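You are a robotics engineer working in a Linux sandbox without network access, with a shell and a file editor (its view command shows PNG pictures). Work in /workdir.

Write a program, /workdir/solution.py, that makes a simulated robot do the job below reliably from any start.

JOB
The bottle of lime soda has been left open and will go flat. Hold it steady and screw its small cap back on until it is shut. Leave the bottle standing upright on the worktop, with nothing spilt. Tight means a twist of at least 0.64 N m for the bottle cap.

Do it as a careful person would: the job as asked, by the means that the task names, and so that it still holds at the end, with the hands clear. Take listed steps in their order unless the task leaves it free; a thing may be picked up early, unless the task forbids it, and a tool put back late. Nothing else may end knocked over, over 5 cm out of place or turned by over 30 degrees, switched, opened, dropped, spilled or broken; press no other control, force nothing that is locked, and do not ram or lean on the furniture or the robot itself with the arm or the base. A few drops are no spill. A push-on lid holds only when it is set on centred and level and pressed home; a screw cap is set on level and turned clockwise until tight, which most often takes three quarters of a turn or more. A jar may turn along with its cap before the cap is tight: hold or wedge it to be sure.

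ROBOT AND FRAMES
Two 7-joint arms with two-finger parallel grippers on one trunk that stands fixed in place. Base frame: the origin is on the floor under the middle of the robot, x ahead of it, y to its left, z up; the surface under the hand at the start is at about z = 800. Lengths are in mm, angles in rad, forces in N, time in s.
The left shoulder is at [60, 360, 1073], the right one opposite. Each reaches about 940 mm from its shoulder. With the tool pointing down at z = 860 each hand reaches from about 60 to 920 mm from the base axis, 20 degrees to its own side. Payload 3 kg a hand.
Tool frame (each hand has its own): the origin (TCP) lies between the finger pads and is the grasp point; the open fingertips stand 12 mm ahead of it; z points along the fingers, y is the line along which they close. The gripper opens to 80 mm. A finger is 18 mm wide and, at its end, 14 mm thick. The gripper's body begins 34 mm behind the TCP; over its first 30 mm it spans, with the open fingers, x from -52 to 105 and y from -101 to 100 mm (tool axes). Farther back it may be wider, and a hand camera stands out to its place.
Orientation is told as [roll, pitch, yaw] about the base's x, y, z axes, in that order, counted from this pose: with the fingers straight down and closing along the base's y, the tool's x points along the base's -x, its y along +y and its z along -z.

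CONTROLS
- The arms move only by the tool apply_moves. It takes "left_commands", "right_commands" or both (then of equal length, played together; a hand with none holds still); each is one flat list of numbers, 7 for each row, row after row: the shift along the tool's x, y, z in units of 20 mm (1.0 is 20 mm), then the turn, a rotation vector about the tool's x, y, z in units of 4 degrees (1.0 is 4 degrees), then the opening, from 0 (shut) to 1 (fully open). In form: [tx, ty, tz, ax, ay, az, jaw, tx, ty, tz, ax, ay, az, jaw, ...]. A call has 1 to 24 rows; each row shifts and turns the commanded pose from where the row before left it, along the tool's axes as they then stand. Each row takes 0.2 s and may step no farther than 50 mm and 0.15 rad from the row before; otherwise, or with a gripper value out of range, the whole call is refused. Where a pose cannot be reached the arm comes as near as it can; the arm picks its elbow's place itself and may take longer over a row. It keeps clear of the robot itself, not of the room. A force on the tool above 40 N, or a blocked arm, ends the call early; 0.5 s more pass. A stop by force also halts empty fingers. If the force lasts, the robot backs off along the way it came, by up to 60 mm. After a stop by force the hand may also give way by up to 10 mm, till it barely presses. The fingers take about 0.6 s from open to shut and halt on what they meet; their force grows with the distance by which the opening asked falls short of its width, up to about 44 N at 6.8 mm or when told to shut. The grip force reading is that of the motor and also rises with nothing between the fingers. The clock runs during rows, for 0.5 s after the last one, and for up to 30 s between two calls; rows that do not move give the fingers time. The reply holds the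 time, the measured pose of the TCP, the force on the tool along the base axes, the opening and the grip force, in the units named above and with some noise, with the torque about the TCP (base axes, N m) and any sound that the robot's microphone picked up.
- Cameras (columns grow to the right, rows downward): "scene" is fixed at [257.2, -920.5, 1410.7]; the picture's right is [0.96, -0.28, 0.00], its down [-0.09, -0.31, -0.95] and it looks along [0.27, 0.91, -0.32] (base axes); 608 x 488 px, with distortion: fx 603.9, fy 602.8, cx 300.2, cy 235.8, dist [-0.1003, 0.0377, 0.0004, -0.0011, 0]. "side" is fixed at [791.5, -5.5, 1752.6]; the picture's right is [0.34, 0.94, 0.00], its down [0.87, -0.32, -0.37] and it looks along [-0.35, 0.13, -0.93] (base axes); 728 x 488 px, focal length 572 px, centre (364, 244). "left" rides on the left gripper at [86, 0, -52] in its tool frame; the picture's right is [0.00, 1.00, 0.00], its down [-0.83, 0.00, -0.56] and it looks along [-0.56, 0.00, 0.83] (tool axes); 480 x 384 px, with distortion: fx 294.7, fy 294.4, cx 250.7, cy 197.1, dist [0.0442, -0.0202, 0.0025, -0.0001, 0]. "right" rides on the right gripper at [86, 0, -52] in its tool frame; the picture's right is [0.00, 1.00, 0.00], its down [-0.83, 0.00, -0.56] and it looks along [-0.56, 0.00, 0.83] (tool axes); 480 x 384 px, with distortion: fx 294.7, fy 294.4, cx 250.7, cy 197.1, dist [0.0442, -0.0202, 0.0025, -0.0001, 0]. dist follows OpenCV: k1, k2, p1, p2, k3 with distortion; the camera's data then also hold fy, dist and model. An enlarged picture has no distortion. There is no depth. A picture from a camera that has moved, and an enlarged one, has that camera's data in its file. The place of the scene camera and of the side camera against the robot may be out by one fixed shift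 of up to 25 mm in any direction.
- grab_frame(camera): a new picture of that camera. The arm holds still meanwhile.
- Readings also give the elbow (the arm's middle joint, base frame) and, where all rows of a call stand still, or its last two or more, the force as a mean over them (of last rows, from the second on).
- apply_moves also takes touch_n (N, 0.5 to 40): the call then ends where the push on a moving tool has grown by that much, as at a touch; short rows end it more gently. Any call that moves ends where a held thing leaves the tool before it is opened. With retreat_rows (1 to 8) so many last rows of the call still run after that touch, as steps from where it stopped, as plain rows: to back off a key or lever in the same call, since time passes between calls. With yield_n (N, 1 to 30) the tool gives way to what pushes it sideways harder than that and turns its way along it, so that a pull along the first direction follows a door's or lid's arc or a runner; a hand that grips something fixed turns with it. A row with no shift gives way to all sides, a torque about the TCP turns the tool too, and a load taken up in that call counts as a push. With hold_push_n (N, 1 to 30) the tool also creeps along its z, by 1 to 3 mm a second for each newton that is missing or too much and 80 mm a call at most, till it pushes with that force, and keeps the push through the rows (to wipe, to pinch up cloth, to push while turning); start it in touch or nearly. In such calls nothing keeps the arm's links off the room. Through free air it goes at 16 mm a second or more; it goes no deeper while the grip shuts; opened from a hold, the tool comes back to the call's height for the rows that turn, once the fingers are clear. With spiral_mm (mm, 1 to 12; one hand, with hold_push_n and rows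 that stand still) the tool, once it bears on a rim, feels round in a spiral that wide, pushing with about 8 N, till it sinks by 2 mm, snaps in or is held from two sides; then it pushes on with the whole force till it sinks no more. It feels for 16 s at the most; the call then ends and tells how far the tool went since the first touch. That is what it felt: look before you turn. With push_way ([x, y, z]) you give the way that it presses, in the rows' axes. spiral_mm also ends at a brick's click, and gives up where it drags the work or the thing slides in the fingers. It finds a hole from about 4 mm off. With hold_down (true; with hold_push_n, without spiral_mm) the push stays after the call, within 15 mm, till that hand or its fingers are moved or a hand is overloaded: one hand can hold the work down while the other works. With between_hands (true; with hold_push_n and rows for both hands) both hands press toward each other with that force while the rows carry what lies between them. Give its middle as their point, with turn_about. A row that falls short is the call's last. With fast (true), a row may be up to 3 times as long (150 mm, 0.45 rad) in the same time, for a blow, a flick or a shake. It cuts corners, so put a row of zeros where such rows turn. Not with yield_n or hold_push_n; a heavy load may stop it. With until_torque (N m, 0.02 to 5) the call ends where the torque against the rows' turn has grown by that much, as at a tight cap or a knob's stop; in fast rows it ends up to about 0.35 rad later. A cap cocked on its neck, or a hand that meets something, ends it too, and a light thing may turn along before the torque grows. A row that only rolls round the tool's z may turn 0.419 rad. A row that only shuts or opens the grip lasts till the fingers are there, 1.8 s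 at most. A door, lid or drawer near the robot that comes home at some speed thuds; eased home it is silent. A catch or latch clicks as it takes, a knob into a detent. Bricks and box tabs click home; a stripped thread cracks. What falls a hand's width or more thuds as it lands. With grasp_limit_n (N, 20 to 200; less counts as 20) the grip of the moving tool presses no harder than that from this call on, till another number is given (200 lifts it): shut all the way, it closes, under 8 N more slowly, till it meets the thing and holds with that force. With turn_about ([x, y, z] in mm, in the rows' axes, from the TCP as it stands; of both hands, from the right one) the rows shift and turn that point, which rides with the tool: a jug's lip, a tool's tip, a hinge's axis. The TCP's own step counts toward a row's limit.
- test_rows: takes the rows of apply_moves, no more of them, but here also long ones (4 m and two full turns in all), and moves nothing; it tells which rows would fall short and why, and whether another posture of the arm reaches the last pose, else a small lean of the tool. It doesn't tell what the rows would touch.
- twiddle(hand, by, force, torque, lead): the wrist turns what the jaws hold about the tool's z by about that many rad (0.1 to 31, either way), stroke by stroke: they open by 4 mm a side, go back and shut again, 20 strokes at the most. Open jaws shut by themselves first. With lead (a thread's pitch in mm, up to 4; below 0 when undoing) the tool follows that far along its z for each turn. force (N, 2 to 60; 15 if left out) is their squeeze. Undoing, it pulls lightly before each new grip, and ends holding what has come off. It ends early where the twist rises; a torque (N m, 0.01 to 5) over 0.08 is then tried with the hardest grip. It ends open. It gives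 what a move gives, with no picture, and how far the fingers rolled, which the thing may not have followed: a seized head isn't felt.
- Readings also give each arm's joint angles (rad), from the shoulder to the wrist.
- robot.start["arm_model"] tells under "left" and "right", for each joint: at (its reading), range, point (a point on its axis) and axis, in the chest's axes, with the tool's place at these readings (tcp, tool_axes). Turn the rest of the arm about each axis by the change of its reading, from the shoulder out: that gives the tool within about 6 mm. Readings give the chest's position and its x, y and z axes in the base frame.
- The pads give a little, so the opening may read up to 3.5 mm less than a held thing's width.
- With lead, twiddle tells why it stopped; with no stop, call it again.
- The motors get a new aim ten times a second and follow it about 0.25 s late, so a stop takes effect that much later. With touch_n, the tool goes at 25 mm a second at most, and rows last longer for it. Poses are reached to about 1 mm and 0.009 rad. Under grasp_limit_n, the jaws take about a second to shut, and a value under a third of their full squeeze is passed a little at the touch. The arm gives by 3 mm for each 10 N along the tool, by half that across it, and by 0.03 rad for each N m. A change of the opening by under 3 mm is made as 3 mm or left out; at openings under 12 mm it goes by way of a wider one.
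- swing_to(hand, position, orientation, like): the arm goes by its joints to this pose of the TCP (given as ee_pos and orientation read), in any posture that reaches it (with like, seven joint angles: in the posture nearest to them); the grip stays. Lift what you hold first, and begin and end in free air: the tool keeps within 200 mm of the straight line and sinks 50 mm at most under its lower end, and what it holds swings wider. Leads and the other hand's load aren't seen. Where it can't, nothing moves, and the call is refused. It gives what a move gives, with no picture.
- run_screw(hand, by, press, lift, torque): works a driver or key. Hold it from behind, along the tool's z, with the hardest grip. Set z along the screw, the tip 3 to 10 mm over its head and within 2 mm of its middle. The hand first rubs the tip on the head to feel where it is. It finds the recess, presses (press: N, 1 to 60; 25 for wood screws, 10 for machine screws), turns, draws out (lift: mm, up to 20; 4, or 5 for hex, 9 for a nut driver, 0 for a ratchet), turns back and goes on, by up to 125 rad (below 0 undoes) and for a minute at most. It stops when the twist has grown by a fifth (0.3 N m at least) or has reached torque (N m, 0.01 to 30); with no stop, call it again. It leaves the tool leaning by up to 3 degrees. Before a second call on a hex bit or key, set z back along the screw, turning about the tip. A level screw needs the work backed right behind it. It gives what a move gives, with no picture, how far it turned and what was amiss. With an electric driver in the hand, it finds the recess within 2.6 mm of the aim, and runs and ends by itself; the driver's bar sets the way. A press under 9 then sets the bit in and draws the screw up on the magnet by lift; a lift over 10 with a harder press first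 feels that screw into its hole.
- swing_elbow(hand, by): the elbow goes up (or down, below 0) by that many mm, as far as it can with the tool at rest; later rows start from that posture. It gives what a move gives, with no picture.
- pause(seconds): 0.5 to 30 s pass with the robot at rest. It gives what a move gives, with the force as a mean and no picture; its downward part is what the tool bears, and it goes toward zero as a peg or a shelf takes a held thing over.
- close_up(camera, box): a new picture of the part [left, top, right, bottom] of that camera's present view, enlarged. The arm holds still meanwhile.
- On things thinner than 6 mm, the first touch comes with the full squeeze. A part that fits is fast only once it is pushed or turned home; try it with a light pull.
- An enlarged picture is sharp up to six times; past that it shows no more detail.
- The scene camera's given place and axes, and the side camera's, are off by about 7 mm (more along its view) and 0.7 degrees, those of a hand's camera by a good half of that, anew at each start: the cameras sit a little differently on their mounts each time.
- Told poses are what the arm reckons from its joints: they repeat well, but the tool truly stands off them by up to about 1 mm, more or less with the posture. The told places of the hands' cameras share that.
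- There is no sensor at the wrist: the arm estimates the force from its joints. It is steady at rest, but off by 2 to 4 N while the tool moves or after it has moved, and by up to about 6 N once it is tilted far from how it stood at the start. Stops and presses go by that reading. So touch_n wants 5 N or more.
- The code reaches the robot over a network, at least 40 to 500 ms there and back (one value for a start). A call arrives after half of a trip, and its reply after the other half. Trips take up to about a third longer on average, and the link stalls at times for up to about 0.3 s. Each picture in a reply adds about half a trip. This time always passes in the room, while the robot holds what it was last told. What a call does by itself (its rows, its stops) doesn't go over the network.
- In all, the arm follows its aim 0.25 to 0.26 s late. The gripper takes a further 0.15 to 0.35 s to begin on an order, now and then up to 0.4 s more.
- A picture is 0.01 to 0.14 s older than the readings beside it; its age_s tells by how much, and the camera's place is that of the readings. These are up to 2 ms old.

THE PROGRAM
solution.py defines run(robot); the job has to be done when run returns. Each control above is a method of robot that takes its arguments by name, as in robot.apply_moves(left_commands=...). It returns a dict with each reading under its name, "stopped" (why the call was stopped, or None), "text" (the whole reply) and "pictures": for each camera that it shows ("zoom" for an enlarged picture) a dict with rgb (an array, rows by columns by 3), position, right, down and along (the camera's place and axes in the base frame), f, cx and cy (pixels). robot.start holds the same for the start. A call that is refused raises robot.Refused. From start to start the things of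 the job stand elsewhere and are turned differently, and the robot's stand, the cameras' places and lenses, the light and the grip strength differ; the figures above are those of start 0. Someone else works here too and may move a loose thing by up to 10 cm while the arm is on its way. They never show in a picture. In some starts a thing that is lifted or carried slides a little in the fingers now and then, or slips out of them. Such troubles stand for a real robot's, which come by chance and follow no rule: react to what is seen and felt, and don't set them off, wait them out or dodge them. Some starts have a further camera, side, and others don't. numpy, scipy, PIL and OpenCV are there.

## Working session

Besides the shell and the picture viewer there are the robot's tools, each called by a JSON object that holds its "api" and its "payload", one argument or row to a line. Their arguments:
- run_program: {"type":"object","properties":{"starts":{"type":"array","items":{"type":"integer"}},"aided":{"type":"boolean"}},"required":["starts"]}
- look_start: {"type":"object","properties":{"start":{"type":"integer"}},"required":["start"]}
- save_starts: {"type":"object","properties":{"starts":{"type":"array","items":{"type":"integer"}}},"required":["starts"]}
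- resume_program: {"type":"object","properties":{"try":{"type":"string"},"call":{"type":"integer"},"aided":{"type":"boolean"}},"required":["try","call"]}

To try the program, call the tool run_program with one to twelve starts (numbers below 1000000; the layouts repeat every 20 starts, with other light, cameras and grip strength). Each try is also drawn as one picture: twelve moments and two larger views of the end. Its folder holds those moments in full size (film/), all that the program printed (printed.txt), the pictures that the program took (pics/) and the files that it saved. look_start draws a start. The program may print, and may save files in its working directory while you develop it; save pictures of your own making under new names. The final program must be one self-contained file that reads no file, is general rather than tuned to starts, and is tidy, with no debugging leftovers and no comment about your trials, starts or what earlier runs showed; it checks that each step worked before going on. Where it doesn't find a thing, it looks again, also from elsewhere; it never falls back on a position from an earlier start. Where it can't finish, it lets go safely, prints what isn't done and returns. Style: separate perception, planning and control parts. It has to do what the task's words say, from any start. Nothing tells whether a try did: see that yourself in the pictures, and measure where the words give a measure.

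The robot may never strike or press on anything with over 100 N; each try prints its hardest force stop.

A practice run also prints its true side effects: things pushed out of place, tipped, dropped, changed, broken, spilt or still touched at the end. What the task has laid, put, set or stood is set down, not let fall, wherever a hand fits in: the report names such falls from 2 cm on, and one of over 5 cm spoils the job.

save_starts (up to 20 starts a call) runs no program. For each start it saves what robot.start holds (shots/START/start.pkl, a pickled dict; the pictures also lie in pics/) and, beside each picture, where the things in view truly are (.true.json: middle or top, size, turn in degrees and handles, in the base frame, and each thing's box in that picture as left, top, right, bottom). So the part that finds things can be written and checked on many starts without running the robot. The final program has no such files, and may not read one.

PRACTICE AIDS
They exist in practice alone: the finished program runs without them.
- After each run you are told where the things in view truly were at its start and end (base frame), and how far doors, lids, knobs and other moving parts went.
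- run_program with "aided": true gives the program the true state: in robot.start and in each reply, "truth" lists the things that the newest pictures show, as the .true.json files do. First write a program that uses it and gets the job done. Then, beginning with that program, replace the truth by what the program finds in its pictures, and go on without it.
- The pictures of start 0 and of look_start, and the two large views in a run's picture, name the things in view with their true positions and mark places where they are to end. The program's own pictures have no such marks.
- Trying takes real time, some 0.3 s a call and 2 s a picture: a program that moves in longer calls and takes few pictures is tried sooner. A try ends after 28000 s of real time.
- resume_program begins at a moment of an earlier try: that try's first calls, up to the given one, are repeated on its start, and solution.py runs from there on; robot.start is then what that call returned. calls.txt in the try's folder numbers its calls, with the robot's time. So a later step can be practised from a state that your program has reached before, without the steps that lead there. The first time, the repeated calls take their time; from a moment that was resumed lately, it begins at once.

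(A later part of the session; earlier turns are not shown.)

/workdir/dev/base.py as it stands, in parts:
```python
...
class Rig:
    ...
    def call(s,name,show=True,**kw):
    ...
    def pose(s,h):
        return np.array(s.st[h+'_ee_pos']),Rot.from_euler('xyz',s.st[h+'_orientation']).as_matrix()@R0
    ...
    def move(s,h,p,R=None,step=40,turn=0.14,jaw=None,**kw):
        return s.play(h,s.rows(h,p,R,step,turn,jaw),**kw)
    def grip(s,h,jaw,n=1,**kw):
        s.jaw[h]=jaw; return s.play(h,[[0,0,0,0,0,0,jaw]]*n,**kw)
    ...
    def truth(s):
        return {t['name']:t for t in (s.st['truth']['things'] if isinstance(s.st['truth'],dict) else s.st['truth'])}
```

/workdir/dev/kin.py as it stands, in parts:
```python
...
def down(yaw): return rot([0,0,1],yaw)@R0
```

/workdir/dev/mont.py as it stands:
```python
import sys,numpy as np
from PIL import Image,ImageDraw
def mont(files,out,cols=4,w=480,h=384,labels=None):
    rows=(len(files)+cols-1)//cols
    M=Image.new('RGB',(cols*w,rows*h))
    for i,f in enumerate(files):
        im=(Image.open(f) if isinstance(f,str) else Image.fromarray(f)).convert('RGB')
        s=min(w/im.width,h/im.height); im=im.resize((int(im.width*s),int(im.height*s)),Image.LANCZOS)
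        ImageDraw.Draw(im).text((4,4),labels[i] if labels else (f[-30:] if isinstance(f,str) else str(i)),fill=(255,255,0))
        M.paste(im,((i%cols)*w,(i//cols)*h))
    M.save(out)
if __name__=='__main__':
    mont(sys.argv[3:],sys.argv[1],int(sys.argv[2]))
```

View /workdir/dev/v.png

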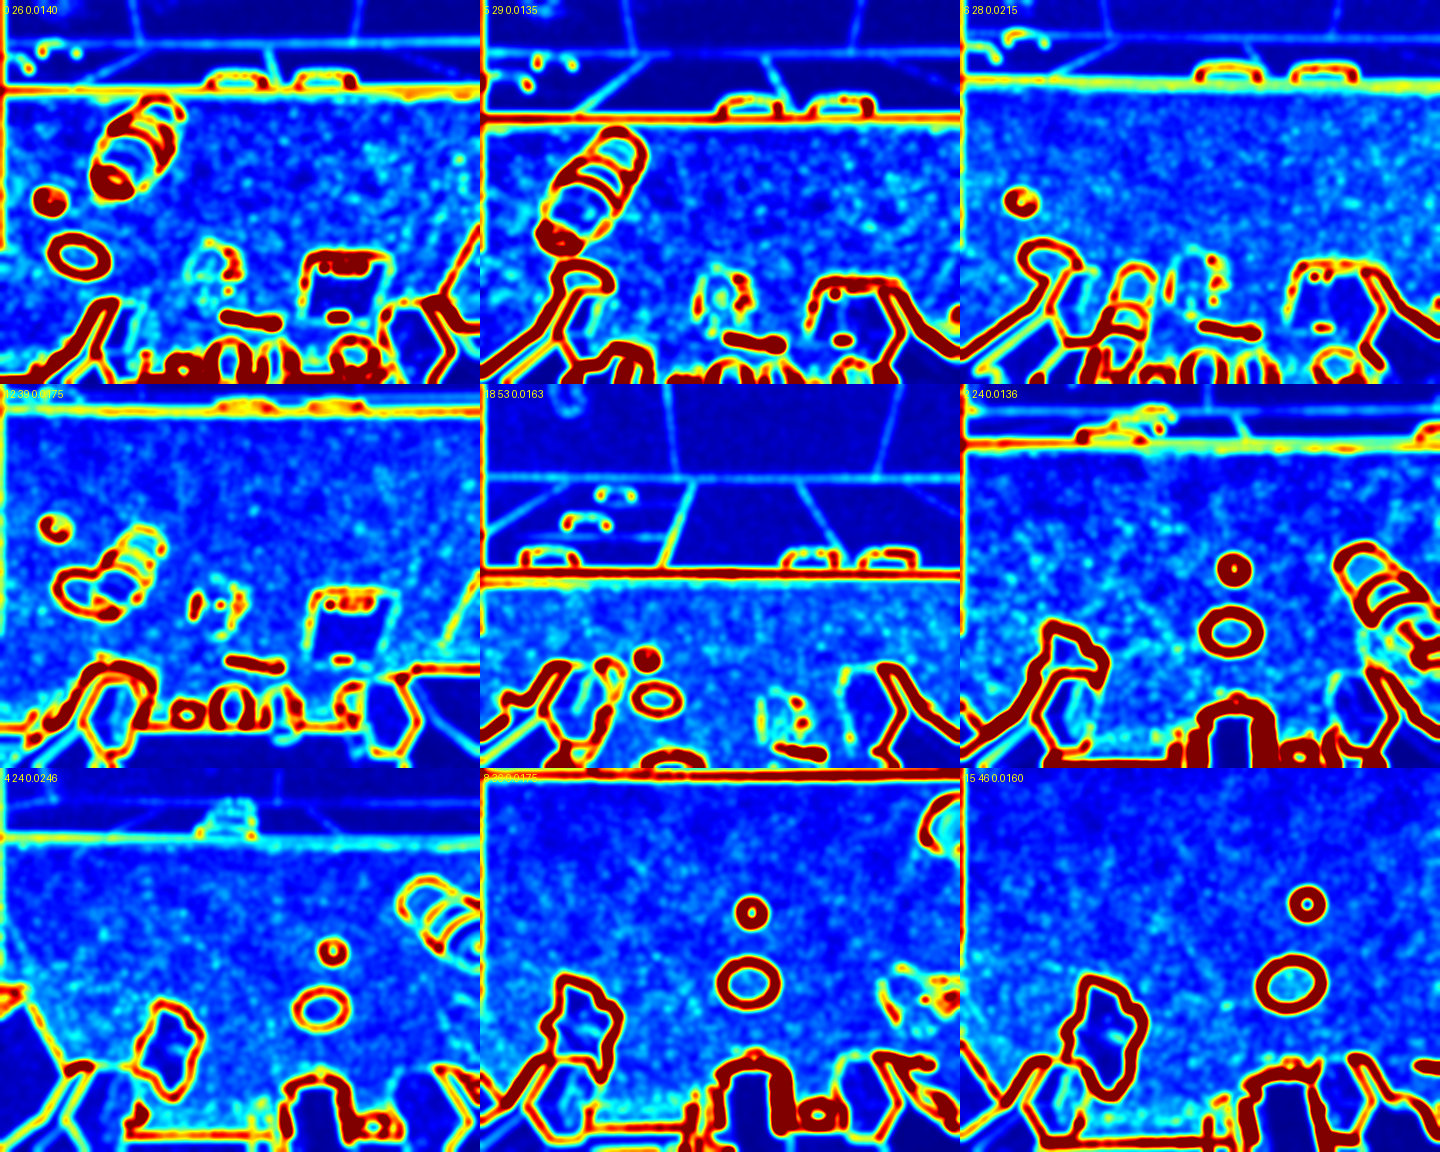

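```bash
cd /workdir; cat >> dev/base.py <<'E'
def proj(c,P):
    d=np.asarray(P,float)-c['position']; x=d@c['right']/(d@c['along']); y=d@c['down']/(d@c['along'])
    if 'dist' in c:
        k1,k2,p1,p2,k3=c['dist']; r=x*x+y*y; f=1+k1*r+k2*r*r+k3*r**3
        x,y=x*f+2*p1*x*y+p2*(r+2*x*x),y*f+p1*(r+2*y*y)+2*p2*x*y
    return np.stack([c['f']*x+c['cx'],c.get('fy',c['f'])*y+c['cy']],-1)
E
cat > dev/e7.py <<'E'
def run(robot):
    import warnings; warnings.simplefilter('ignore')
    g=Rig(robot); LOG=[]; known=dict(g.truth())
    def shot(h,tag,box=None):
        r=g.call('grab_frame',False,camera=h) if box is None else g.call('close_up',False,camera=h,box=[float(v) for v in box])
        known.update(g.truth())
        pic=r['pictures'][h if box is None else 'zoom']
        LOG.append(dict(hand=h,tag=tag,pic=pic,pose=g.pose(h),width=g.st[h+'_grip_width'],truth=dict(known))); return pic
    def zoom(h,tag,P,half):
        p0,Ra=g.pose(h); c=dict(robot.start['pictures'][h]); ps,Rs=S[h]; M=Ra@Rs.T
        c.update(position=p0+M@(c['position']-ps),right=M@c['right'],down=M@c['down'],along=M@c['along'])
        u=proj(c,P); hh=max(32,half*c['f']/((P-c['position'])@c['along']))
        u=np.clip(u,[hh*1.25,hh],[480-hh*1.25,384-hh])
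        return shot(h,tag,[u[0]-hh*1.25,u[1]-hh,u[0]+hh*1.25,u[1]+hh])
    S={h:g.pose(h) for h in('left','right')}
    for h in('left','right'):
        for s in(-1,1):
            p,R=g.pose(h); zoom(h,'finger',p+R@[9,s*50,-2],19)
    for h,s in(('left',1),('right',-1)):
        g.move(h,[560,230*s,1230],down(0),show=False)
    for h in('left','right'):
        shot(h,'survey')
        for bx in([0,50,260,258],[220,50,480,258],[0,176,260,384],[220,176,480,384]): shot(h,'tile',bx)
    b=np.array(known['bottle of lime soda']['centre']); print(known.keys())
    h='left' if b[1]>0 else 'right'; sh=np.array([60,360 if h=='left' else -360]); d=b[:2]-sh; a=np.arctan2(d[1],d[0]); D=np.linalg.norm(d)
    back=max(0,D-760)
    for dz,bk in((1120,back+40),(1060,back)):
        g.move(h,np.r_[b[:2]-d/D*bk,dz],down(a),show=False); zoom(h,'ring',np.r_[b[:2],998],28)
    g.move(h,np.r_[b[:2]-d/D*bk,1230],down(a),show=False); g.move(h,[500,sh[1],1230],down(0),show=False)
    if 'bottle cap' in known:
        c=np.array(known['bottle cap']['centre'])
        if np.linalg.norm(c[:2]-b[:2])>150:
            g.move('right',np.r_[c[:2],1100],down(0),show=False)
            for z in(930,850):
                g.move('right',np.r_[c[:2],z],down(0),show=False); zoom('right','cap',np.array(known['bottle cap']['centre']),28)
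    for h in('left','right'): g.grip(h,0.0,n=1,show=False); print(h,g.st[h+'_gripper_force'],g.st[h+'_grip_width'])
    print({k:v['centre'] for k,v in known.items()})
    pickle.dump(dict(start=robot.start,log=LOG),open('log.pkl','wb'))
E
cat dev/kin.py dev/base.py dev/e7.py > solution.py
```

```text
(no output)
```

{"api": "run_program", "payload": {
  "starts": [0,2,4,6,8,13,14,16,17,18],
  "aided": true
}}

```text
start 0: the program ran to its end; ended at 26 s after 29 calls; force stops 0; side effects: none; picture: runs/008_start0/film.png
truly, at the start (base frame, mm): bottle of lime soda middle [578.0, 144.0, 907.0], turned -95.0 degrees
truly, at the end (base frame, mm): bottle of lime soda middle [578.0, 144.0, 907.0], turned -95.0 degrees; bottle cap middle [730.0, -80.0, 808.0], turned 0.0 degrees; coaster middle [880.0, -80.0, 803.0], turned 10.0 degrees; top drawer middle [745.0, -280.0, 636.0], slid to 0.0 (shut 0.0, open 360.0); kettle switch middle [1048.0, -64.0, 838.0], turned to 0.0 degrees (shut 0.0, open 14.0); glass mug middle [866.0, 216.0, 847.0], turned 118.0 degrees; kettle middle [1143.0, -92.0, 914.0], turned -120.0 degrees; kettle base middle [1159.0, -64.0, 811.0], turned -120.0 degrees; grey and yellow cloth middle [1007.0, -417.0, 825.0], its own corners [[996.0, -466.0, 804.0], [1122.0, -407.0, 805.0], [1077.0, -529.0, 805.0], [844.0, -424.0, 806.0]], 34% lying open
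truly, parts that move: kettle switch turns from 0 (shut) to 14 (open) degrees: 0 at the start, 0 to 0 on the way, 0 at the end; electric kettle lid turns from 0 (shut) to 82 (open) degrees: -0 at the start, -0 to -0 on the way, -0 at the end; top drawer slides from 0 (shut) to 360 (open) mm: 0 at the start, 0 to 0 on the way, 0 at the end
dict_keys(['bottle of lime soda'])
left 34.4 0.0
right 33.4 0.0
{'bottle of lime soda': [578.0, 144.0, 907.0], 'bottle cap': [730.0, -80.0, 808.0], 'glass mug': [866.0, 216.0, 847.0], 'coaster': [880.0, -80.0, 803.0], 'kettle switch': [1048.0, -64.0, 838.0], 'top drawer': [745.0, -280.0, 636.0], 'kettle': [1143.0, -92.0, 914.0], 'electric kettle lid': [1158.0, -68.0, 1015.0], 'kettle base': [1159.0, -64.0, 811.0], 'grey and yellow cloth': [1007.0, -417.0, 825.0]}

start 2: the program ran to its end; ended at 21 s after 29 calls; force stops 0; side effects: none; picture: runs/008_start2/film.png
truly, at the start (base frame, mm): bottle of lime soda middle [670.0, 70.0, 907.0], turned 48.0 degrees; bottle cap middle [680.0, -130.0, 808.0], turned 0.0 degrees; glass mug middle [816.0, 166.0, 847.0], turned 118.0 degrees; kitchen scale tare button middle [844.0, 385.0, 819.0], slid to -0.0 (shut 0.0, open 2.0)
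truly, at the end (base frame, mm): bottle of lime soda middle [670.0, 70.0, 907.0], turned 48.0 degrees; bottle cap middle [680.0, -130.0, 808.0], turned 0.0 degrees; coaster middle [830.0, -130.0, 803.0], turned 10.0 degrees; top drawer middle [695.0, -330.0, 636.0], slid to 0.0 (shut 0.0, open 360.0); kettle switch middle [998.0, -114.0, 838.0], turned to 0.0 degrees (shut 0.0, open 14.0); glass mug middle [816.0, 166.0, 847.0], turned 118.0 degrees; kettle middle [1093.0, -142.0, 914.0], turned -120.0 degrees; kettle base middle [1109.0, -114.0, 811.0], turned -120.0 degrees; grey and yellow cloth middle [957.0, -467.0, 825.0], its own corners [[946.0, -516.0, 804.0], [1072.0, -457.0, 805.0], [1027.0, -579.0, 805.0], [794.0, -474.0, 806.0]], 34% lying open
truly, parts that move: kitchen scale tare button slides from 0 (shut) to 2 (open) mm: -0 at the start, -0 to -0 on the way, -0 at the end; kettle switch turns from 0 (shut) to 14 (open) degrees: 0 at the start, 0 to 0 on the way, 0 at the end; electric kettle lid turns from 0 (shut) to 82 (open) degrees: -0 at the start, -0 to -0 on the way, -0 at the end; top drawer slides from 0 (shut) to 360 (open) mm: 0 at the start, 0 to 0 on the way, 0 at the end
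dict_keys(['bottle of lime soda', 'bottle cap', 'glass mug', 'kitchen scale tare button'])
left 35.8 0.0
right 35.5 0.0
{'bottle of lime soda': [670.0, 70.0, 907.0], 'bottle cap': [680.0, -130.0, 808.0], 'glass mug': [816.0, 166.0, 847.0], 'kitchen scale tare button': [844.0, 385.0, 819.0], 'coaster': [830.0, -130.0, 803.0], 'kettle switch': [998.0, -114.0, 838.0], 'top drawer': [695.0, -330.0, 636.0], 'kettle': [1093.0, -142.0, 914.0], 'electric kettle lid': [1108.0, -118.0, 1015.0], 'kettle base': [1109.0, -114.0, 811.0], 'grey and yellow cloth': [957.0, -467.0, 825.0]}

start 4: the program ran to its end; ended at 23 s after 29 calls; force stops 0; side effects: none; picture: runs/008_start4/film.png
truly, at the start (base frame, mm): bottle of lime soda middle [628.0, 44.0, 907.0], turned 44.0 degrees
truly, at the end (base frame, mm): bottle of lime soda middle [628.0, 44.0, 907.0], turned 44.0 degrees; bottle cap middle [730.0, -80.0, 808.0], turned 0.0 degrees; coaster middle [880.0, -80.0, 803.0], turned 10.0 degrees; top drawer middle [745.0, -280.0, 636.0], slid to 0.0 (shut 0.0, open 360.0); kettle switch middle [1048.0, -64.0, 838.0], turned to 0.0 degrees (shut 0.0, open 14.0); glass mug middle [866.0, 216.0, 847.0], turned 118.0 degrees; kettle middle [1143.0, -92.0, 914.0], turned -120.0 degrees; kettle base middle [1159.0, -64.0, 811.0], turned -120.0 degrees; grey and yellow cloth middle [1007.0, -417.0, 825.0], its own corners [[996.0, -466.0, 804.0], [1122.0, -407.0, 805.0], [1077.0, -529.0, 805.0], [844.0, -424.0, 806.0]], 34% lying open
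truly, parts that move: kettle switch turns from 0 (shut) to 14 (open) degrees: 0 at the start, 0 to 0 on the way, 0 at the end; electric kettle lid turns from 0 (shut) to 82 (open) degrees: -0 at the start, -0 to -0 on the way, -0 at the end; top drawer slides from 0 (shut) to 360 (open) mm: 0 at the start, 0 to 0 on the way, 0 at the end
dict_keys(['bottle of lime soda'])
left 36.2 0.0
right 35.8 0.0
{'bottle of lime soda': [628.0, 44.0, 907.0], 'bottle cap': [730.0, -80.0, 808.0], 'glass mug': [866.0, 216.0, 847.0], 'coaster': [880.0, -80.0, 803.0], 'kettle switch': [1048.0, -64.0, 838.0], 'top drawer': [745.0, -280.0, 636.0], 'kettle': [1143.0, -92.0, 914.0], 'electric kettle lid': [1158.0, -68.0, 1015.0], 'kettle base': [1159.0, -64.0, 811.0], 'grey and yellow cloth': [1007.0, -417.0, 825.0]}

start 6: the program ran to its end; ended at 27 s after 29 calls; force stops 0; side effects: none; picture: runs/008_start6/film.png
truly, at the start (base frame, mm): bottle of lime soda middle [917.0, 135.0, 907.0], turned 179.0 degrees
truly, at the end (base frame, mm): bottle of lime soda middle [917.0, 135.0, 907.0], turned 179.0 degrees; bottle cap middle [730.0, -30.0, 808.0], turned 0.0 degrees; coaster middle [880.0, -30.0, 803.0], turned 10.0 degrees; top drawer middle [745.0, -230.0, 636.0], slid to 0.0 (shut 0.0, open 360.0); kettle switch middle [1048.0, -14.0, 838.0], turned to 0.0 degrees (shut 0.0, open 14.0); glass mug middle [866.0, 266.0, 847.0], turned 118.0 degrees; kettle middle [1143.0, -42.0, 914.0], turned -120.0 degrees; kettle base middle [1159.0, -14.0, 811.0], turned -120.0 degrees; grey and yellow cloth middle [1007.0, -367.0, 825.0], its own corners [[996.0, -416.0, 804.0], [1122.0, -357.0, 805.0], [1077.0, -479.0, 805.0], [844.0, -374.0,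 806.0]], 34% lying open
truly, parts that move: kettle switch turns from 0 (shut) to 14 (open) degrees: 0 at the start, 0 to 0 on the way, 0 at the end; electric kettle lid turns from 0 (shut) to 82 (open) degrees: -0 at the start, -0 to -0 on the way, -0 at the end; kitchen scale tare button slides from 0 (shut) to 2 (open) mm: -0 at the start, -0 to -0 on the way, -0 at the end; top drawer slides from 0 (shut) to 360 (open) mm: 0 at the start, 0 to 0 on the way, 0 at the end
dict_keys(['bottle of lime soda'])
left 41.4 0.0
right 41.6 0.0
{'bottle of lime soda': [917.0, 135.0, 907.0], 'glass mug': [866.0, 266.0, 847.0], 'bottle cap': [730.0, -30.0, 808.0], 'coaster': [880.0, -30.0, 803.0], 'kettle switch': [1048.0, -14.0, 838.0], 'electric kettle lid': [1158.0, -18.0, 1015.0], 'kitchen scale tare button': [894.0, 485.0, 819.0], 'teaspoon': [1100.0, 330.0, 807.0], 'kettle': [1143.0, -42.0, 914.0], 'top drawer': [745.0, -230.0, 636.0], 'kettle base': [1159.0, -14.0, 811.0], 'grey and yellow cloth': [1007.0, -367.0, 825.0]}

start 8: the program ran to its end; ended at 29 s after 29 calls; force stops 0; side effects: none; picture: runs/008_start8/film.png
truly, at the start (base frame, mm): bottle of lime soda middle [601.0, 177.0, 907.0], turned 29.0 degrees; bottle cap middle [730.0, -80.0, 808.0], turned 0.0 degrees
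truly, at the end (base frame, mm): bottle of lime soda middle [601.0, 177.0, 907.0], turned 29.0 degrees; bottle cap middle [730.0, -80.0, 808.0], turned 0.0 degrees; coaster middle [880.0, -80.0, 803.0], turned 10.0 degrees; top drawer middle [745.0, -280.0, 636.0], slid to 0.0 (shut 0.0, open 360.0); kettle switch middle [1048.0, -64.0, 838.0], turned to 0.0 degrees (shut 0.0, open 14.0); glass mug middle [866.0, 216.0, 847.0], turned 118.0 degrees; kettle middle [1143.0, -92.0, 914.0], turned -120.0 degrees; kettle base middle [1159.0, -64.0, 811.0], turned -120.0 degrees; grey and yellow cloth middle [1007.0, -417.0, 825.0], its own corners [[996.0, -466.0, 804.0], [1122.0, -407.0, 805.0], [1077.0, -529.0, 805.0], [844.0, -424.0, 806.0]], 34% lying open
truly, parts that move: kettle switch turns from 0 (shut) to 14 (open) degrees: 0 at the start, 0 to 0 on the way, 0 at the end; electric kettle lid turns from 0 (shut) to 82 (open) degrees: -0 at the start, -0 to -0 on the way, -0 at the end; top drawer slides from 0 (shut) to 360 (open) mm: 0 at the start, 0 to 0 on the way, 0 at the end
dict_keys(['bottle of lime soda', 'bottle cap'])
left 34.7 0.0
right 35.6 0.0
{'bottle of lime soda': [601.0, 177.0, 907.0], 'bottle cap': [730.0, -80.0, 808.0], 'glass mug': [866.0, 216.0, 847.0], 'coaster': [880.0, -80.0, 803.0], 'kettle switch': [1048.0, -64.0, 838.0], 'top drawer': [745.0, -280.0, 636.0], 'kettle': [1143.0, -92.0, 914.0], 'electric kettle lid': [1158.0, -68.0, 1015.0], 'kettle base': [1159.0, -64.0, 811.0], 'grey and yellow cloth': [1007.0, -417.0, 825.0]}

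start 13: the program ran to its end; ended at 27 s after 29 calls; force stops 0; side effects: none; picture: runs/008_start13/film.png
truly, at the start (base frame, mm): bottle of lime soda middle [722.0, 54.0, 907.0], turned -151.0 degrees; glass mug middle [866.0, 166.0, 847.0], turned 118.0 degrees; bottle cap middle [730.0, -130.0, 808.0], turned 0.0 degrees
truly, at the end (base frame, mm): bottle of lime soda middle [722.0, 54.0, 907.0], turned -151.0 degrees; bottle cap middle [730.0, -130.0, 808.0], turned 0.0 degrees; coaster middle [880.0, -130.0, 803.0], turned 10.0 degrees; top drawer middle [745.0, -330.0, 636.0], slid to 0.0 (shut 0.0, open 360.0); kettle switch middle [1048.0, -114.0, 838.0], turned to 0.0 degrees (shut 0.0, open 14.0); glass mug middle [866.0, 166.0, 847.0], turned 118.0 degrees; kettle middle [1143.0, -142.0, 914.0], turned -120.0 degrees; kettle base middle [1159.0, -114.0, 811.0], turned -120.0 degrees; grey and yellow cloth middle [1007.0, -467.0, 825.0], its own corners [[996.0, -516.0, 804.0], [1122.0, -457.0, 805.0], [1077.0, -579.0, 805.0], [844.0, -474.0, 806.0]], 34% lying open
truly, parts that move: kettle switch turns from 0 (shut) to 14 (open) degrees: 0 at the start, 0 to 0 on the way, 0 at the end; kitchen scale tare button slides from 0 (shut) to 2 (open) mm: -0 at the start, -0 to -0 on the way, -0 at the end; electric kettle lid turns from 0 (shut) to 82 (open) degrees: -0 at the start, -0 to -0 on the way, -0 at the end; top drawer slides from 0 (shut) to 360 (open) mm: 0 at the start, 0 to 0 on the way, 0 at the end
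dict_keys(['bottle of lime soda', 'glass mug', 'bottle cap'])
left 36.4 0.0
right 39.0 0.0
{'bottle of lime soda': [722.0, 54.0, 907.0], 'glass mug': [866.0, 166.0, 847.0], 'bottle cap': [730.0, -130.0, 808.0], 'coaster': [880.0, -130.0, 803.0], 'kettle switch': [1048.0, -114.0, 838.0], 'kitchen scale tare button': [894.0, 385.0, 819.0], 'top drawer': [745.0, -330.0, 636.0], 'kettle': [1143.0, -142.0, 914.0], 'electric kettle lid': [1158.0, -118.0, 1015.0], 'kettle base': [1159.0, -114.0, 811.0], 'grey and yellow cloth': [1007.0, -467.0, 825.0]}

start 14: the program ran to its end; ended at 24 s after 29 calls; force stops 0; side effects: none; picture: runs/008_start14/film.png
truly, at the start (base frame, mm): bottle of lime soda middle [658.0, 300.0, 907.0], turned 51.0 degrees; bottle cap middle [730.0, -30.0, 808.0], turned 0.0 degrees
truly, at the end (base frame, mm): bottle of lime soda middle [658.0, 300.0, 907.0], turned 51.0 degrees; bottle cap middle [730.0, -30.0, 808.0], turned 0.0 degrees; coaster middle [880.0, -30.0, 803.0], turned 10.0 degrees; top drawer middle [745.0, -230.0, 636.0], slid to 0.0 (shut 0.0, open 360.0); kettle switch middle [1048.0, -14.0, 838.0], turned to 0.0 degrees (shut 0.0, open 14.0); glass mug middle [866.0, 266.0, 847.0], turned 118.0 degrees; kettle middle [1143.0, -42.0, 914.0], turned -120.0 degrees; kettle base middle [1159.0, -14.0, 811.0], turned -120.0 degrees; grey and yellow cloth middle [1007.0, -367.0, 825.0], its own corners [[996.0, -416.0, 804.0], [1122.0, -357.0, 805.0], [1077.0, -479.0, 805.0], [844.0, -374.0, 806.0]], 34% lying open
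truly, parts that move: kitchen scale tare button slides from 0 (shut) to 2 (open) mm: -0 at the start, -0 to -0 on the way, -0 at the end; kettle switch turns from 0 (shut) to 14 (open) degrees: 0 at the start, 0 to 0 on the way, 0 at the end; electric kettle lid turns from 0 (shut) to 82 (open) degrees: -0 at the start, -0 to -0 on the way, -0 at the end; top drawer slides from 0 (shut) to 360 (open) mm: 0 at the start, 0 to 0 on the way, 0 at the end
dict_keys(['bottle of lime soda', 'bottle cap'])
left 25.3 0.0
right 38.8 0.0
{'bottle of lime soda': [658.0, 300.0, 907.0], 'bottle cap': [730.0, -30.0, 808.0], 'glass mug': [866.0, 266.0, 847.0], 'kitchen scale tare button': [894.0, 485.0, 819.0], 'coaster': [880.0, -30.0, 803.0], 'kettle switch': [1048.0, -14.0, 838.0], 'top drawer': [745.0, -230.0, 636.0], 'kettle': [1143.0, -42.0, 914.0], 'electric kettle lid': [1158.0, -18.0, 1015.0], 'kettle base': [1159.0, -14.0, 811.0], 'grey and yellow cloth': [1007.0, -367.0, 825.0]}

start 16: the program ran to its end; ended at 25 s after 29 calls; force stops 0; side effects: none; picture: runs/008_start16/film.png
truly, at the start (base frame, mm): bottle of lime soda middle [795.0, 25.0, 907.0], turned 142.0 degrees; bottle cap middle [680.0, -80.0, 808.0], turned 0.0 degrees; glass mug middle [816.0, 216.0, 847.0], turned 118.0 degrees
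truly, at the end (base frame, mm): bottle of lime soda middle [795.0, 25.0, 907.0], turned 142.0 degrees; bottle cap middle [680.0, -80.0, 808.0], turned 0.0 degrees; coaster middle [830.0, -80.0, 803.0], turned 10.0 degrees; kettle switch middle [998.0, -64.0, 838.0], turned to 0.0 degrees (shut 0.0, open 14.0); glass mug middle [816.0, 216.0, 847.0], turned 118.0 degrees; kettle middle [1093.0, -92.0, 914.0], turned -120.0 degrees; kettle base middle [1109.0, -64.0, 811.0], turned -120.0 degrees; grey and yellow cloth middle [957.0, -417.0, 825.0], its own corners [[946.0, -466.0, 804.0], [1072.0, -407.0, 805.0], [1027.0, -529.0, 805.0], [794.0, -424.0, 806.0]], 34% lying open
truly, parts that move: kettle switch turns from 0 (shut) to 14 (open) degrees: 0 at the start, 0 to 0 on the way, 0 at the end; electric kettle lid turns from 0 (shut) to 82 (open) degrees: -0 at the start, -0 to -0 on the way, -0 at the end; top drawer slides from 0 (shut) to 360 (open) mm: 0 at the start, 0 to 0 on the way, 0 at the end
dict_keys(['bottle of lime soda', 'bottle cap', 'glass mug'])
left 38.7 0.0
right 38.4 0.0
{'bottle of lime soda': [795.0, 25.0, 907.0], 'bottle cap': [680.0, -80.0, 808.0], 'glass mug': [816.0, 216.0, 847.0], 'coaster': [830.0, -80.0, 803.0], 'kettle switch': [998.0, -64.0, 838.0], 'electric kettle lid': [1108.0, -68.0, 1015.0], 'kettle': [1093.0, -92.0, 914.0], 'kettle base': [1109.0, -64.0, 811.0], 'top drawer': [695.0, -280.0, 636.0], 'grey and yellow cloth': [957.0, -417.0, 825.0]}

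start 17: the program ran to its end; ended at 30 s after 24 calls; force stops 0; side effects: none; picture: runs/008_start17/film.png
truly, at the start (base frame, mm): bottle of lime soda middle [752.0, -170.0, 907.0], turned -102.0 degrees; bottle cap middle [730.0, -80.0, 808.0], turned 0.0 degrees
truly, at the end (base frame, mm): bottle of lime soda middle [752.0, -170.0, 907.0], turned -102.0 degrees
truly, parts that move: kettle switch turns from 0 (shut) to 14 (open) degrees: 0 at the start, 0 to 0 on the way, 0 at the end; electric kettle lid turns from 0 (shut) to 82 (open) degrees: -0 at the start, -0 to -0 on the way, -0 at the end; top drawer slides from 0 (shut) to 360 (open) mm: 0 at the start, 0 to 0 on the way, 0 at the end
dict_keys(['bottle of lime soda', 'bottle cap'])
left 37.1 0.0
right 36.3 0.0
{'bottle of lime soda': [752.0, -170.0, 907.0], 'bottle cap': [730.0, -80.0, 808.0], 'coaster': [880.0, -80.0, 803.0], 'kettle switch': [1048.0, -64.0, 838.0], 'electric kettle lid': [1158.0, -68.0, 1015.0], 'grey and yellow cloth': [1007.0, -417.0, 825.0], 'top drawer': [745.0, -280.0, 636.0], 'kettle': [1143.0, -92.0, 914.0]}

start 18: the program ran to its end; ended at 26 s after 24 calls; force stops 0; side effects: none; picture: runs/008_start18/film.png
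truly, at the start (base frame, mm): bottle of lime soda middle [773.0, -219.0, 907.0], turned -159.0 degrees
truly, at the end (base frame, mm): bottle of lime soda middle [773.0, -219.0, 907.0], turned -159.0 degrees
truly, parts that move: kettle switch turns from 0 (shut) to 14 (open) degrees: 0 at the start, 0 to 0 on the way, 0 at the end; electric kettle lid turns from 0 (shut) to 82 (open) degrees: -0 at the start, -0 to -0 on the way, -0 at the end; top drawer slides from 0 (shut) to 360 (open) mm: 0 at the start, 0 to 0 on the way, 0 at the end
dict_keys(['bottle of lime soda'])
left 33.9 0.0
right 33.6 0.0
{'bottle of lime soda': [773.0, -219.0, 907.0], 'bottle cap': [730.0, -130.0, 808.0], 'coaster': [880.0, -130.0, 803.0], 'kettle switch': [1048.0, -114.0, 838.0], 'electric kettle lid': [1158.0, -118.0, 1015.0], 'grey and yellow cloth': [1007.0, -467.0, 825.0], 'kettle': [1143.0, -142.0, 914.0], 'top drawer': [745.0, -330.0, 636.0], 'glass mug': [866.0, 166.0, 847.0]}
```

```bash
cd /workdir; ls runs/008_start0; cat > dev/data.py <<'E'
import pickle,glob,sys,numpy as np
sys.path.insert(0,'/workdir/dev')
from mont import mont
def load(run='008'):
    D={}
    for f in glob.glob(f'/workdir/runs/{run}_start*/**/log.pkl',recursive=True):
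        D[int(f.split('_start')[1].split('/')[0])]=pickle.load(open(f,'rb'))
    return dict(sorted(D.items()))
E
python3 -c "
import sys;sys.path.insert(0,'dev')
from data import *
D=load();ims=[];lab=[]
for s in(0,6,14,18):
    for e in D[s]['log']:
        if e['tag']=='ring': ims.append(e['pic']['rgb']);lab.append(f'{s} ring')
for s in(2,8):
    for e in D[s]['log']:
        if e['tag']=='cap': ims.append(e['pic']['rgb']);lab.append(f'{s} cap')
mont(ims,'dev/v.png',4,400,320,lab)"
```

```text
calls.txt
film
film.png
log.pkl
pics
printed.txt
solution.py
```

View /workdir/dev/v.png

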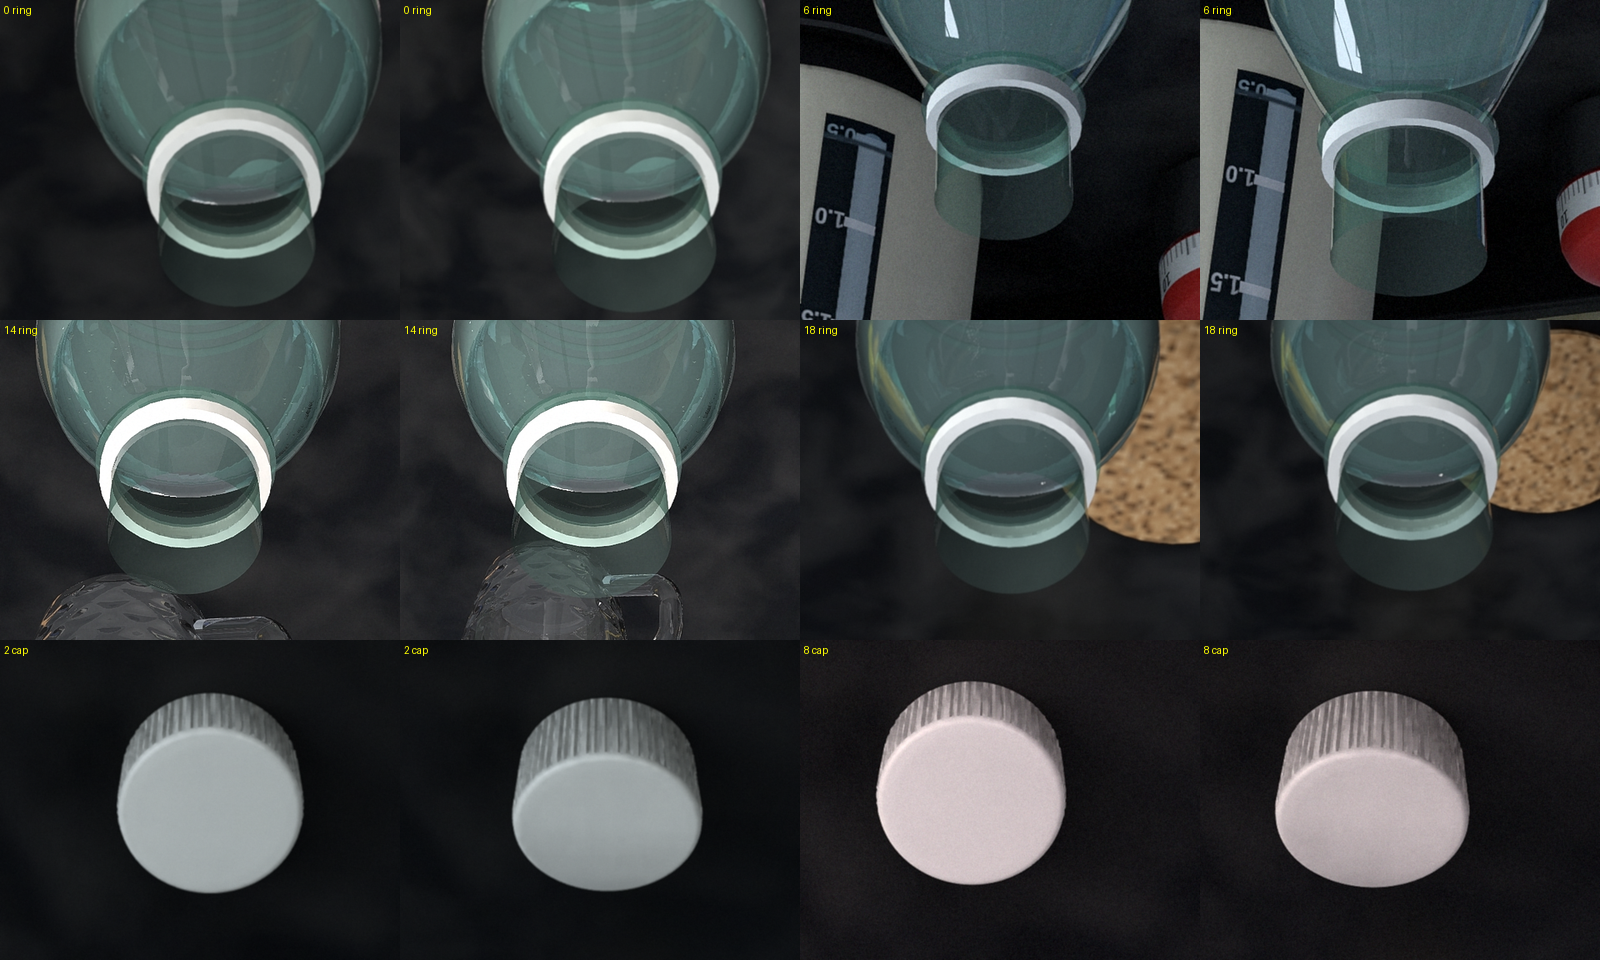

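```bash
cd /workdir; mkdir -p src; cat > src/10_head.py <<'E'
"""Screws the cap back onto an open soda bottle with two arms.

One hand holds the bottle from the side, and first brings it within the other arm's reach if need be.
The other hand picks the cap up from above, sets it on the neck and turns it until the twist shows it tight.
The parts of this file: dimensions, geometry, perception, planning, control, and the job's steps.
Lengths are in mm, angles in rad, forces in N and torques in N m; places are in the base frame.
"""
from dataclasses import dataclass

import cv2
import numpy as np
from scipy import ndimage
from scipy.optimize import least_squares
from scipy.spatial.transform import Rotation

E
cat > src/20_geom.py <<'E'
# ------------------------------------------------------------------ geometry

UP = np.array([0.0, 0.0, 1.0])
FINGERS_DOWN = np.diag([-1.0, 1.0, -1.0])


def unit(v):
    return v / np.linalg.norm(v, axis=-1, keepdims=True)


def turn(axis, angle):
    """The matrix of a turn about a unit axis."""
    x, y, z = axis
    k = np.array([[0.0, -z, y], [z, 0.0, -x], [-y, x, 0.0]])
    return np.eye(3) + np.sin(angle) * k + (1.0 - np.cos(angle)) * k @ k


def bearing(v):
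    return float(np.arctan2(v[1], v[0]))


def way(heading):
    return np.array([np.cos(heading), np.sin(heading), 0.0])


def at_height(place, z):
    return np.array([place[0], place[1], z], float)


def apart(a, b):
    """The distance between places, seen from above."""
    return np.linalg.norm(np.asarray(a)[..., :2] - np.asarray(b)[..., :2], axis=-1)


def from_above(heading, lean=0.0):
    """Tool axes with the fingers down, or leaning forward, and the camera looking toward the heading."""
    return turn(UP, heading) @ turn([0.0, 1.0, 0.0], -lean) @ FINGERS_DOWN


def from_side(heading):
    """Tool axes with the fingers level toward the heading and the camera on top."""
    return np.column_stack([UP, np.cross(way(heading), UP), way(heading)])


E
cat > src/30_view.py <<'E'
# ------------------------------------------------------------------ perception: pictures and outlines

WHITE, PURPLE = 0, 1


class View:
    """A picture and its camera, whose told place is put right by a shift along the camera's own axes."""

    def __init__(self, picture, shift=(0.0, 0.0, 0.0)):
        self.rgb = np.asarray(picture["rgb"], np.float32)
        told = np.array([picture["right"], picture["down"], picture["along"]], float)
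        self.axes = Rotation.from_matrix(told).as_matrix()
        self.position = np.asarray(picture["position"], float) + np.asarray(shift) @ self.axes
        self.focal = np.array([picture["f"], picture.get("fy", picture["f"])], float)
        self.centre = np.array([picture["cx"], picture["cy"]], float)
        self.dist = np.asarray(picture.get("dist", np.zeros(5)), float)
        self.size = np.array(self.rgb.shape[1::-1])
        red, green, blue = cv2.split(cv2.GaussianBlur(self.rgb, (0, 0), 1.0))
        self.channels = np.stack([self.rgb.min(axis=2),
                                  400.0 * (np.minimum(red, blue) - green) / (red + green + blue + 40.0)])

    def project(self, points):
        """Columns and rows of points; those behind the camera fall far outside the picture."""
        local = (np.asarray(points, float) - self.position) @ self.axes.T
        depth = np.maximum(local[..., 2], 1e-3)
        x, y = np.clip(local[..., 0] / depth, -9, 9), np.clip(local[..., 1] / depth, -9, 9)
        k1, k2, p1, p2, k3 = self.dist
        r2 = np.minimum(x * x + y * y, 1.5)
        radial = 1.0 + k1 * r2 + k2 * r2 ** 2 + k3 * r2 ** 3
        bent = np.stack([x * radial + 2 * p1 * x * y + p2 * (r2 + 2 * x * x),
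                         y * radial + 2 * p2 * x * y + p1 * (r2 + 2 * y * y)], axis=-1)
        return np.where(local[..., 2:] > 1.0, bent * self.focal + self.centre, -1e4)

    def on_level(self, pixel, z):
        """Where the ray through a pixel meets the height z, or None."""
        flat = (np.asarray(pixel, float) - self.centre) / self.focal
        x, y = cv2.undistortPoints(flat.reshape(1, 1, 2), np.eye(3), self.dist)[0, 0]
        ray = np.array([x, y, 1.0]) @ self.axes
        reach = (z - self.position[2]) / ray[2] if abs(ray[2]) > 0.05 else -1.0
        return self.position + reach * ray if reach > 0 else None

    def shows(self, pixels, border=3):
        return np.all((pixels >= border) & (pixels < self.size - border), axis=-1)

    def pixels_per_mm(self, point):
        return self.focal[0] / max((point - self.position) @ self.axes[2], 1.0)


@dataclass
class Outline:
    """Points on a thing's edges, the edges' directions, points on their stronger side, and the channel to use."""
    points: np.ndarray
    tangents: np.ndarray
    inner: np.ndarray
    channel: np.ndarray

    @staticmethod
    def join(*parts):
        return Outline(*(np.concatenate([getattr(part, name) for part in parts])
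                         for name in ("points", "tangents", "inner", "channel")))

    def placed(self, origin, axes=np.eye(3)):
        return Outline(self.points @ axes.T + origin, self.tangents @ axes.T,
                       self.inner @ axes.T + origin, self.channel)

    def seen_in(self, view):
        """The points' pixels and the unit normals toward the stronger side."""
        pixels = view.project(self.points)
        along = view.project(self.points + 0.1 * self.tangents) - pixels
        normals = along[:, ::-1] * [1.0, -1.0] / (np.linalg.norm(along, axis=1, keepdims=True) + 1e-9)
        side = np.sum(normals * (view.project(self.inner) - pixels), axis=1)
        return pixels, normals * np.where(side < 0, -1.0, 1.0)[:, None]


def line_edge(start, end, inward, count, channel=WHITE):
    points = np.linspace(start, end, count)
    tangent = unit(np.subtract(end, start, dtype=float))
    return Outline(points, np.tile(tangent, (count, 1)), points + inward, np.full(count, channel))


def arc_edge(radius, z, angles, inward, channel=WHITE):
    """Part of a circle about the z axis; inward is the step (outward, up) to the stronger side."""
    out = np.column_stack([np.cos(angles), np.sin(angles), np.zeros(len(angles))])
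    points = radius * out + z * UP
    return Outline(points, np.cross(UP, out), points + inward[0] * out + inward[1] * UP,
                   np.full(len(angles), channel))


def flank_edges(radius, low, high, eye, count, channel=WHITE):
    """The two sides of a cylinder about the z axis, as seen from the eye."""
    half = np.arccos(min(radius / max(np.hypot(eye[0], eye[1]), 1e-6), 1.0))
    outs = [way(bearing(eye) + side * half) for side in (-1, 1)]
    return Outline.join(*(line_edge(radius * out + low * UP, radius * out + high * UP, -out, count, channel)
                          for out in outs))


@dataclass
class Fit:
    """A fitted shape's values, the share of its edge points that the picture bears out, and their contrast."""
    values: np.ndarray
    support: float
    contrast: float


def sample(layers, channel, pixels):
    index = np.broadcast_to(channel.reshape((-1,) + (1,) * (pixels.ndim - 2)), pixels.shape[:-1])
    return ndimage.map_coordinates(layers, [index, pixels[..., 1], pixels[..., 0]], order=1, mode="nearest")


def slope_across(view, channel, pixels, normals, blur):
    """How fast each point's channel rises along its normal, at an array of pixels for each point."""
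    layers = ndimage.gaussian_filter(view.channels, (0, blur, blur))
    step = normals[:, None, :]
    rise = sample(layers, channel, pixels + step) - sample(layers, channel, pixels - step)
    return rise * view.shows(pixels)


def best_shift(view, outline, reach):
    """The shift in pixels that lays an outline best over the picture's edges."""
    pixels, normals = outline.seen_in(view)
    stride = max(reach / 24.0, 1.0)
    steps = np.arange(-reach, reach + 0.1, stride)
    shifts = np.stack(np.meshgrid(steps, steps), axis=-1).reshape(-1, 2)
    slope = slope_across(view, outline.channel, pixels[:, None] + shifts, normals, max(stride, 1.5))
    return shifts[np.argmax(np.tanh(slope / 15.0).sum(axis=0))]


def nearest_edges(view, channel, pixels, normals, reach):
    """For each point, the distance along its normal to the clearest edge within reach, and that edge's slope."""
    steps = np.arange(-reach, reach + 0.01, 0.25)
    slope = slope_across(view, channel, pixels[:, None] + steps[:, None] * normals[:, None], normals, 1.0)
    peak = np.zeros(slope.shape, bool)
    peak[:, 1:-1] = (slope[:, 1:-1] >= slope[:, :-2]) & (slope[:, 1:-1] > slope[:, 2:])
    best = np.argmax(slope * peak * np.exp(-0.5 * (steps / reach) ** 2), axis=1)
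    return steps[best], (slope * peak)[np.arange(len(best)), best]


def fit_outline(views, shape, guess, spread, reach):
    """Fits shape(values, view), an Outline, to the edges in the views.

    The values start at guess and are held to it as far as spread says; the outline may lie off by reach mm.
    """
    guess, spread = np.asarray(guess, float), np.asarray(spread, float)
    values, shifts = guess, []
    for view in views:
        outline = shape(guess, view)
        shifts.append(best_shift(view, outline, reach * view.pixels_per_mm(outline.points.mean(axis=0))))

    for search in (7.0, 4.0, 2.5, 2.5):
        marks = []
        for view, shift in zip(views, shifts):
            outline = shape(values, view)
            pixels, normals = outline.seen_in(view)
            offset, slope = nearest_edges(view, outline.channel, pixels + shift, normals, search)
            marks.append((pixels + shift + offset[:, None] * normals, normals, slope))
        slopes = np.concatenate([mark[2] for mark in marks])
        weights = np.sqrt(np.clip(slopes / 20.0, 0.0, 1.0))

        def misses(trial):
            return np.concatenate([np.sum((view.project(shape(trial, view).points) - edge) * normals, axis=1)
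                                   for view, (edge, normals, _) in zip(views, marks)])

        def cost(trial, scale=search / 4.0):
            return np.concatenate([weights * scale * np.arctan(misses(trial) / scale), (trial - guess) / spread])

        if np.any(shifts):
            values = least_squares(lambda trial: cost(trial, 50.0), values, x_scale=spread, max_nfev=12).x
        values = least_squares(cost, values, x_scale=spread, max_nfev=12).x
        shifts = np.zeros((len(views), 2))

    borne_out = (np.abs(misses(values)) < 1.5) & (slopes > 5.0)
    return Fit(values, float(borne_out.mean()), float(np.median(slopes)))


E
cat >> dev/data.py <<'E'
import cv2
def src(*names):
    ns={}
    import types
    m=types.ModuleType('sol'); sys.modules['sol']=m
    exec(''.join(open(f).read() for f in sorted(glob.glob('/workdir/src/*.py'))),m.__dict__); return m
def draw(view,outline,scale=1):
    im=view.rgb.astype(np.uint8).copy(); px,n=outline.seen_in(view)
    for p,q in zip(px,n):
        if abs(p).max()<2000:
            cv2.line(im,tuple(np.round(p*16).astype(int)),tuple(np.round((p+4*q)*16).astype(int)),(0,255,0),1,cv2.LINE_AA,4); cv2.circle(im,tuple(np.round(p*16).astype(int)),16,(255,0,0),-1,cv2.LINE_AA,4)
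    return im
np.set_printoptions(precision=2,suppress=True,linewidth=200)
E
cat > dev/t3.py <<'E'
from data import *
S=src(); D=load()
from PIL import Image
ims=[]
for s in(0,6,13,18):
  for e in [e for e in D[s]['log'] if e['tag']=='finger'][2:]:
    v=S.View(e['pic']); p,R=e['pose']; im=v.rgb.astype(np.uint8).copy()
    sg=np.sign(((v.on_level((240,192),p[2])-p)@R)[1])
    for y in range(40,66,5):
        for z in range(-20,16,5):
            u=v.project(p+R@[9,sg*y,z]); cv2.circle(im,tuple(np.round(u).astype(int)),2,(255,0,0) if (z==0 or y==50) else (0,255,0),-1)
    ims.append(im)
mont(ims,'dev/v.png',4,400,320)
E
python3 dev/t3.py
```

```text
(no output)
```

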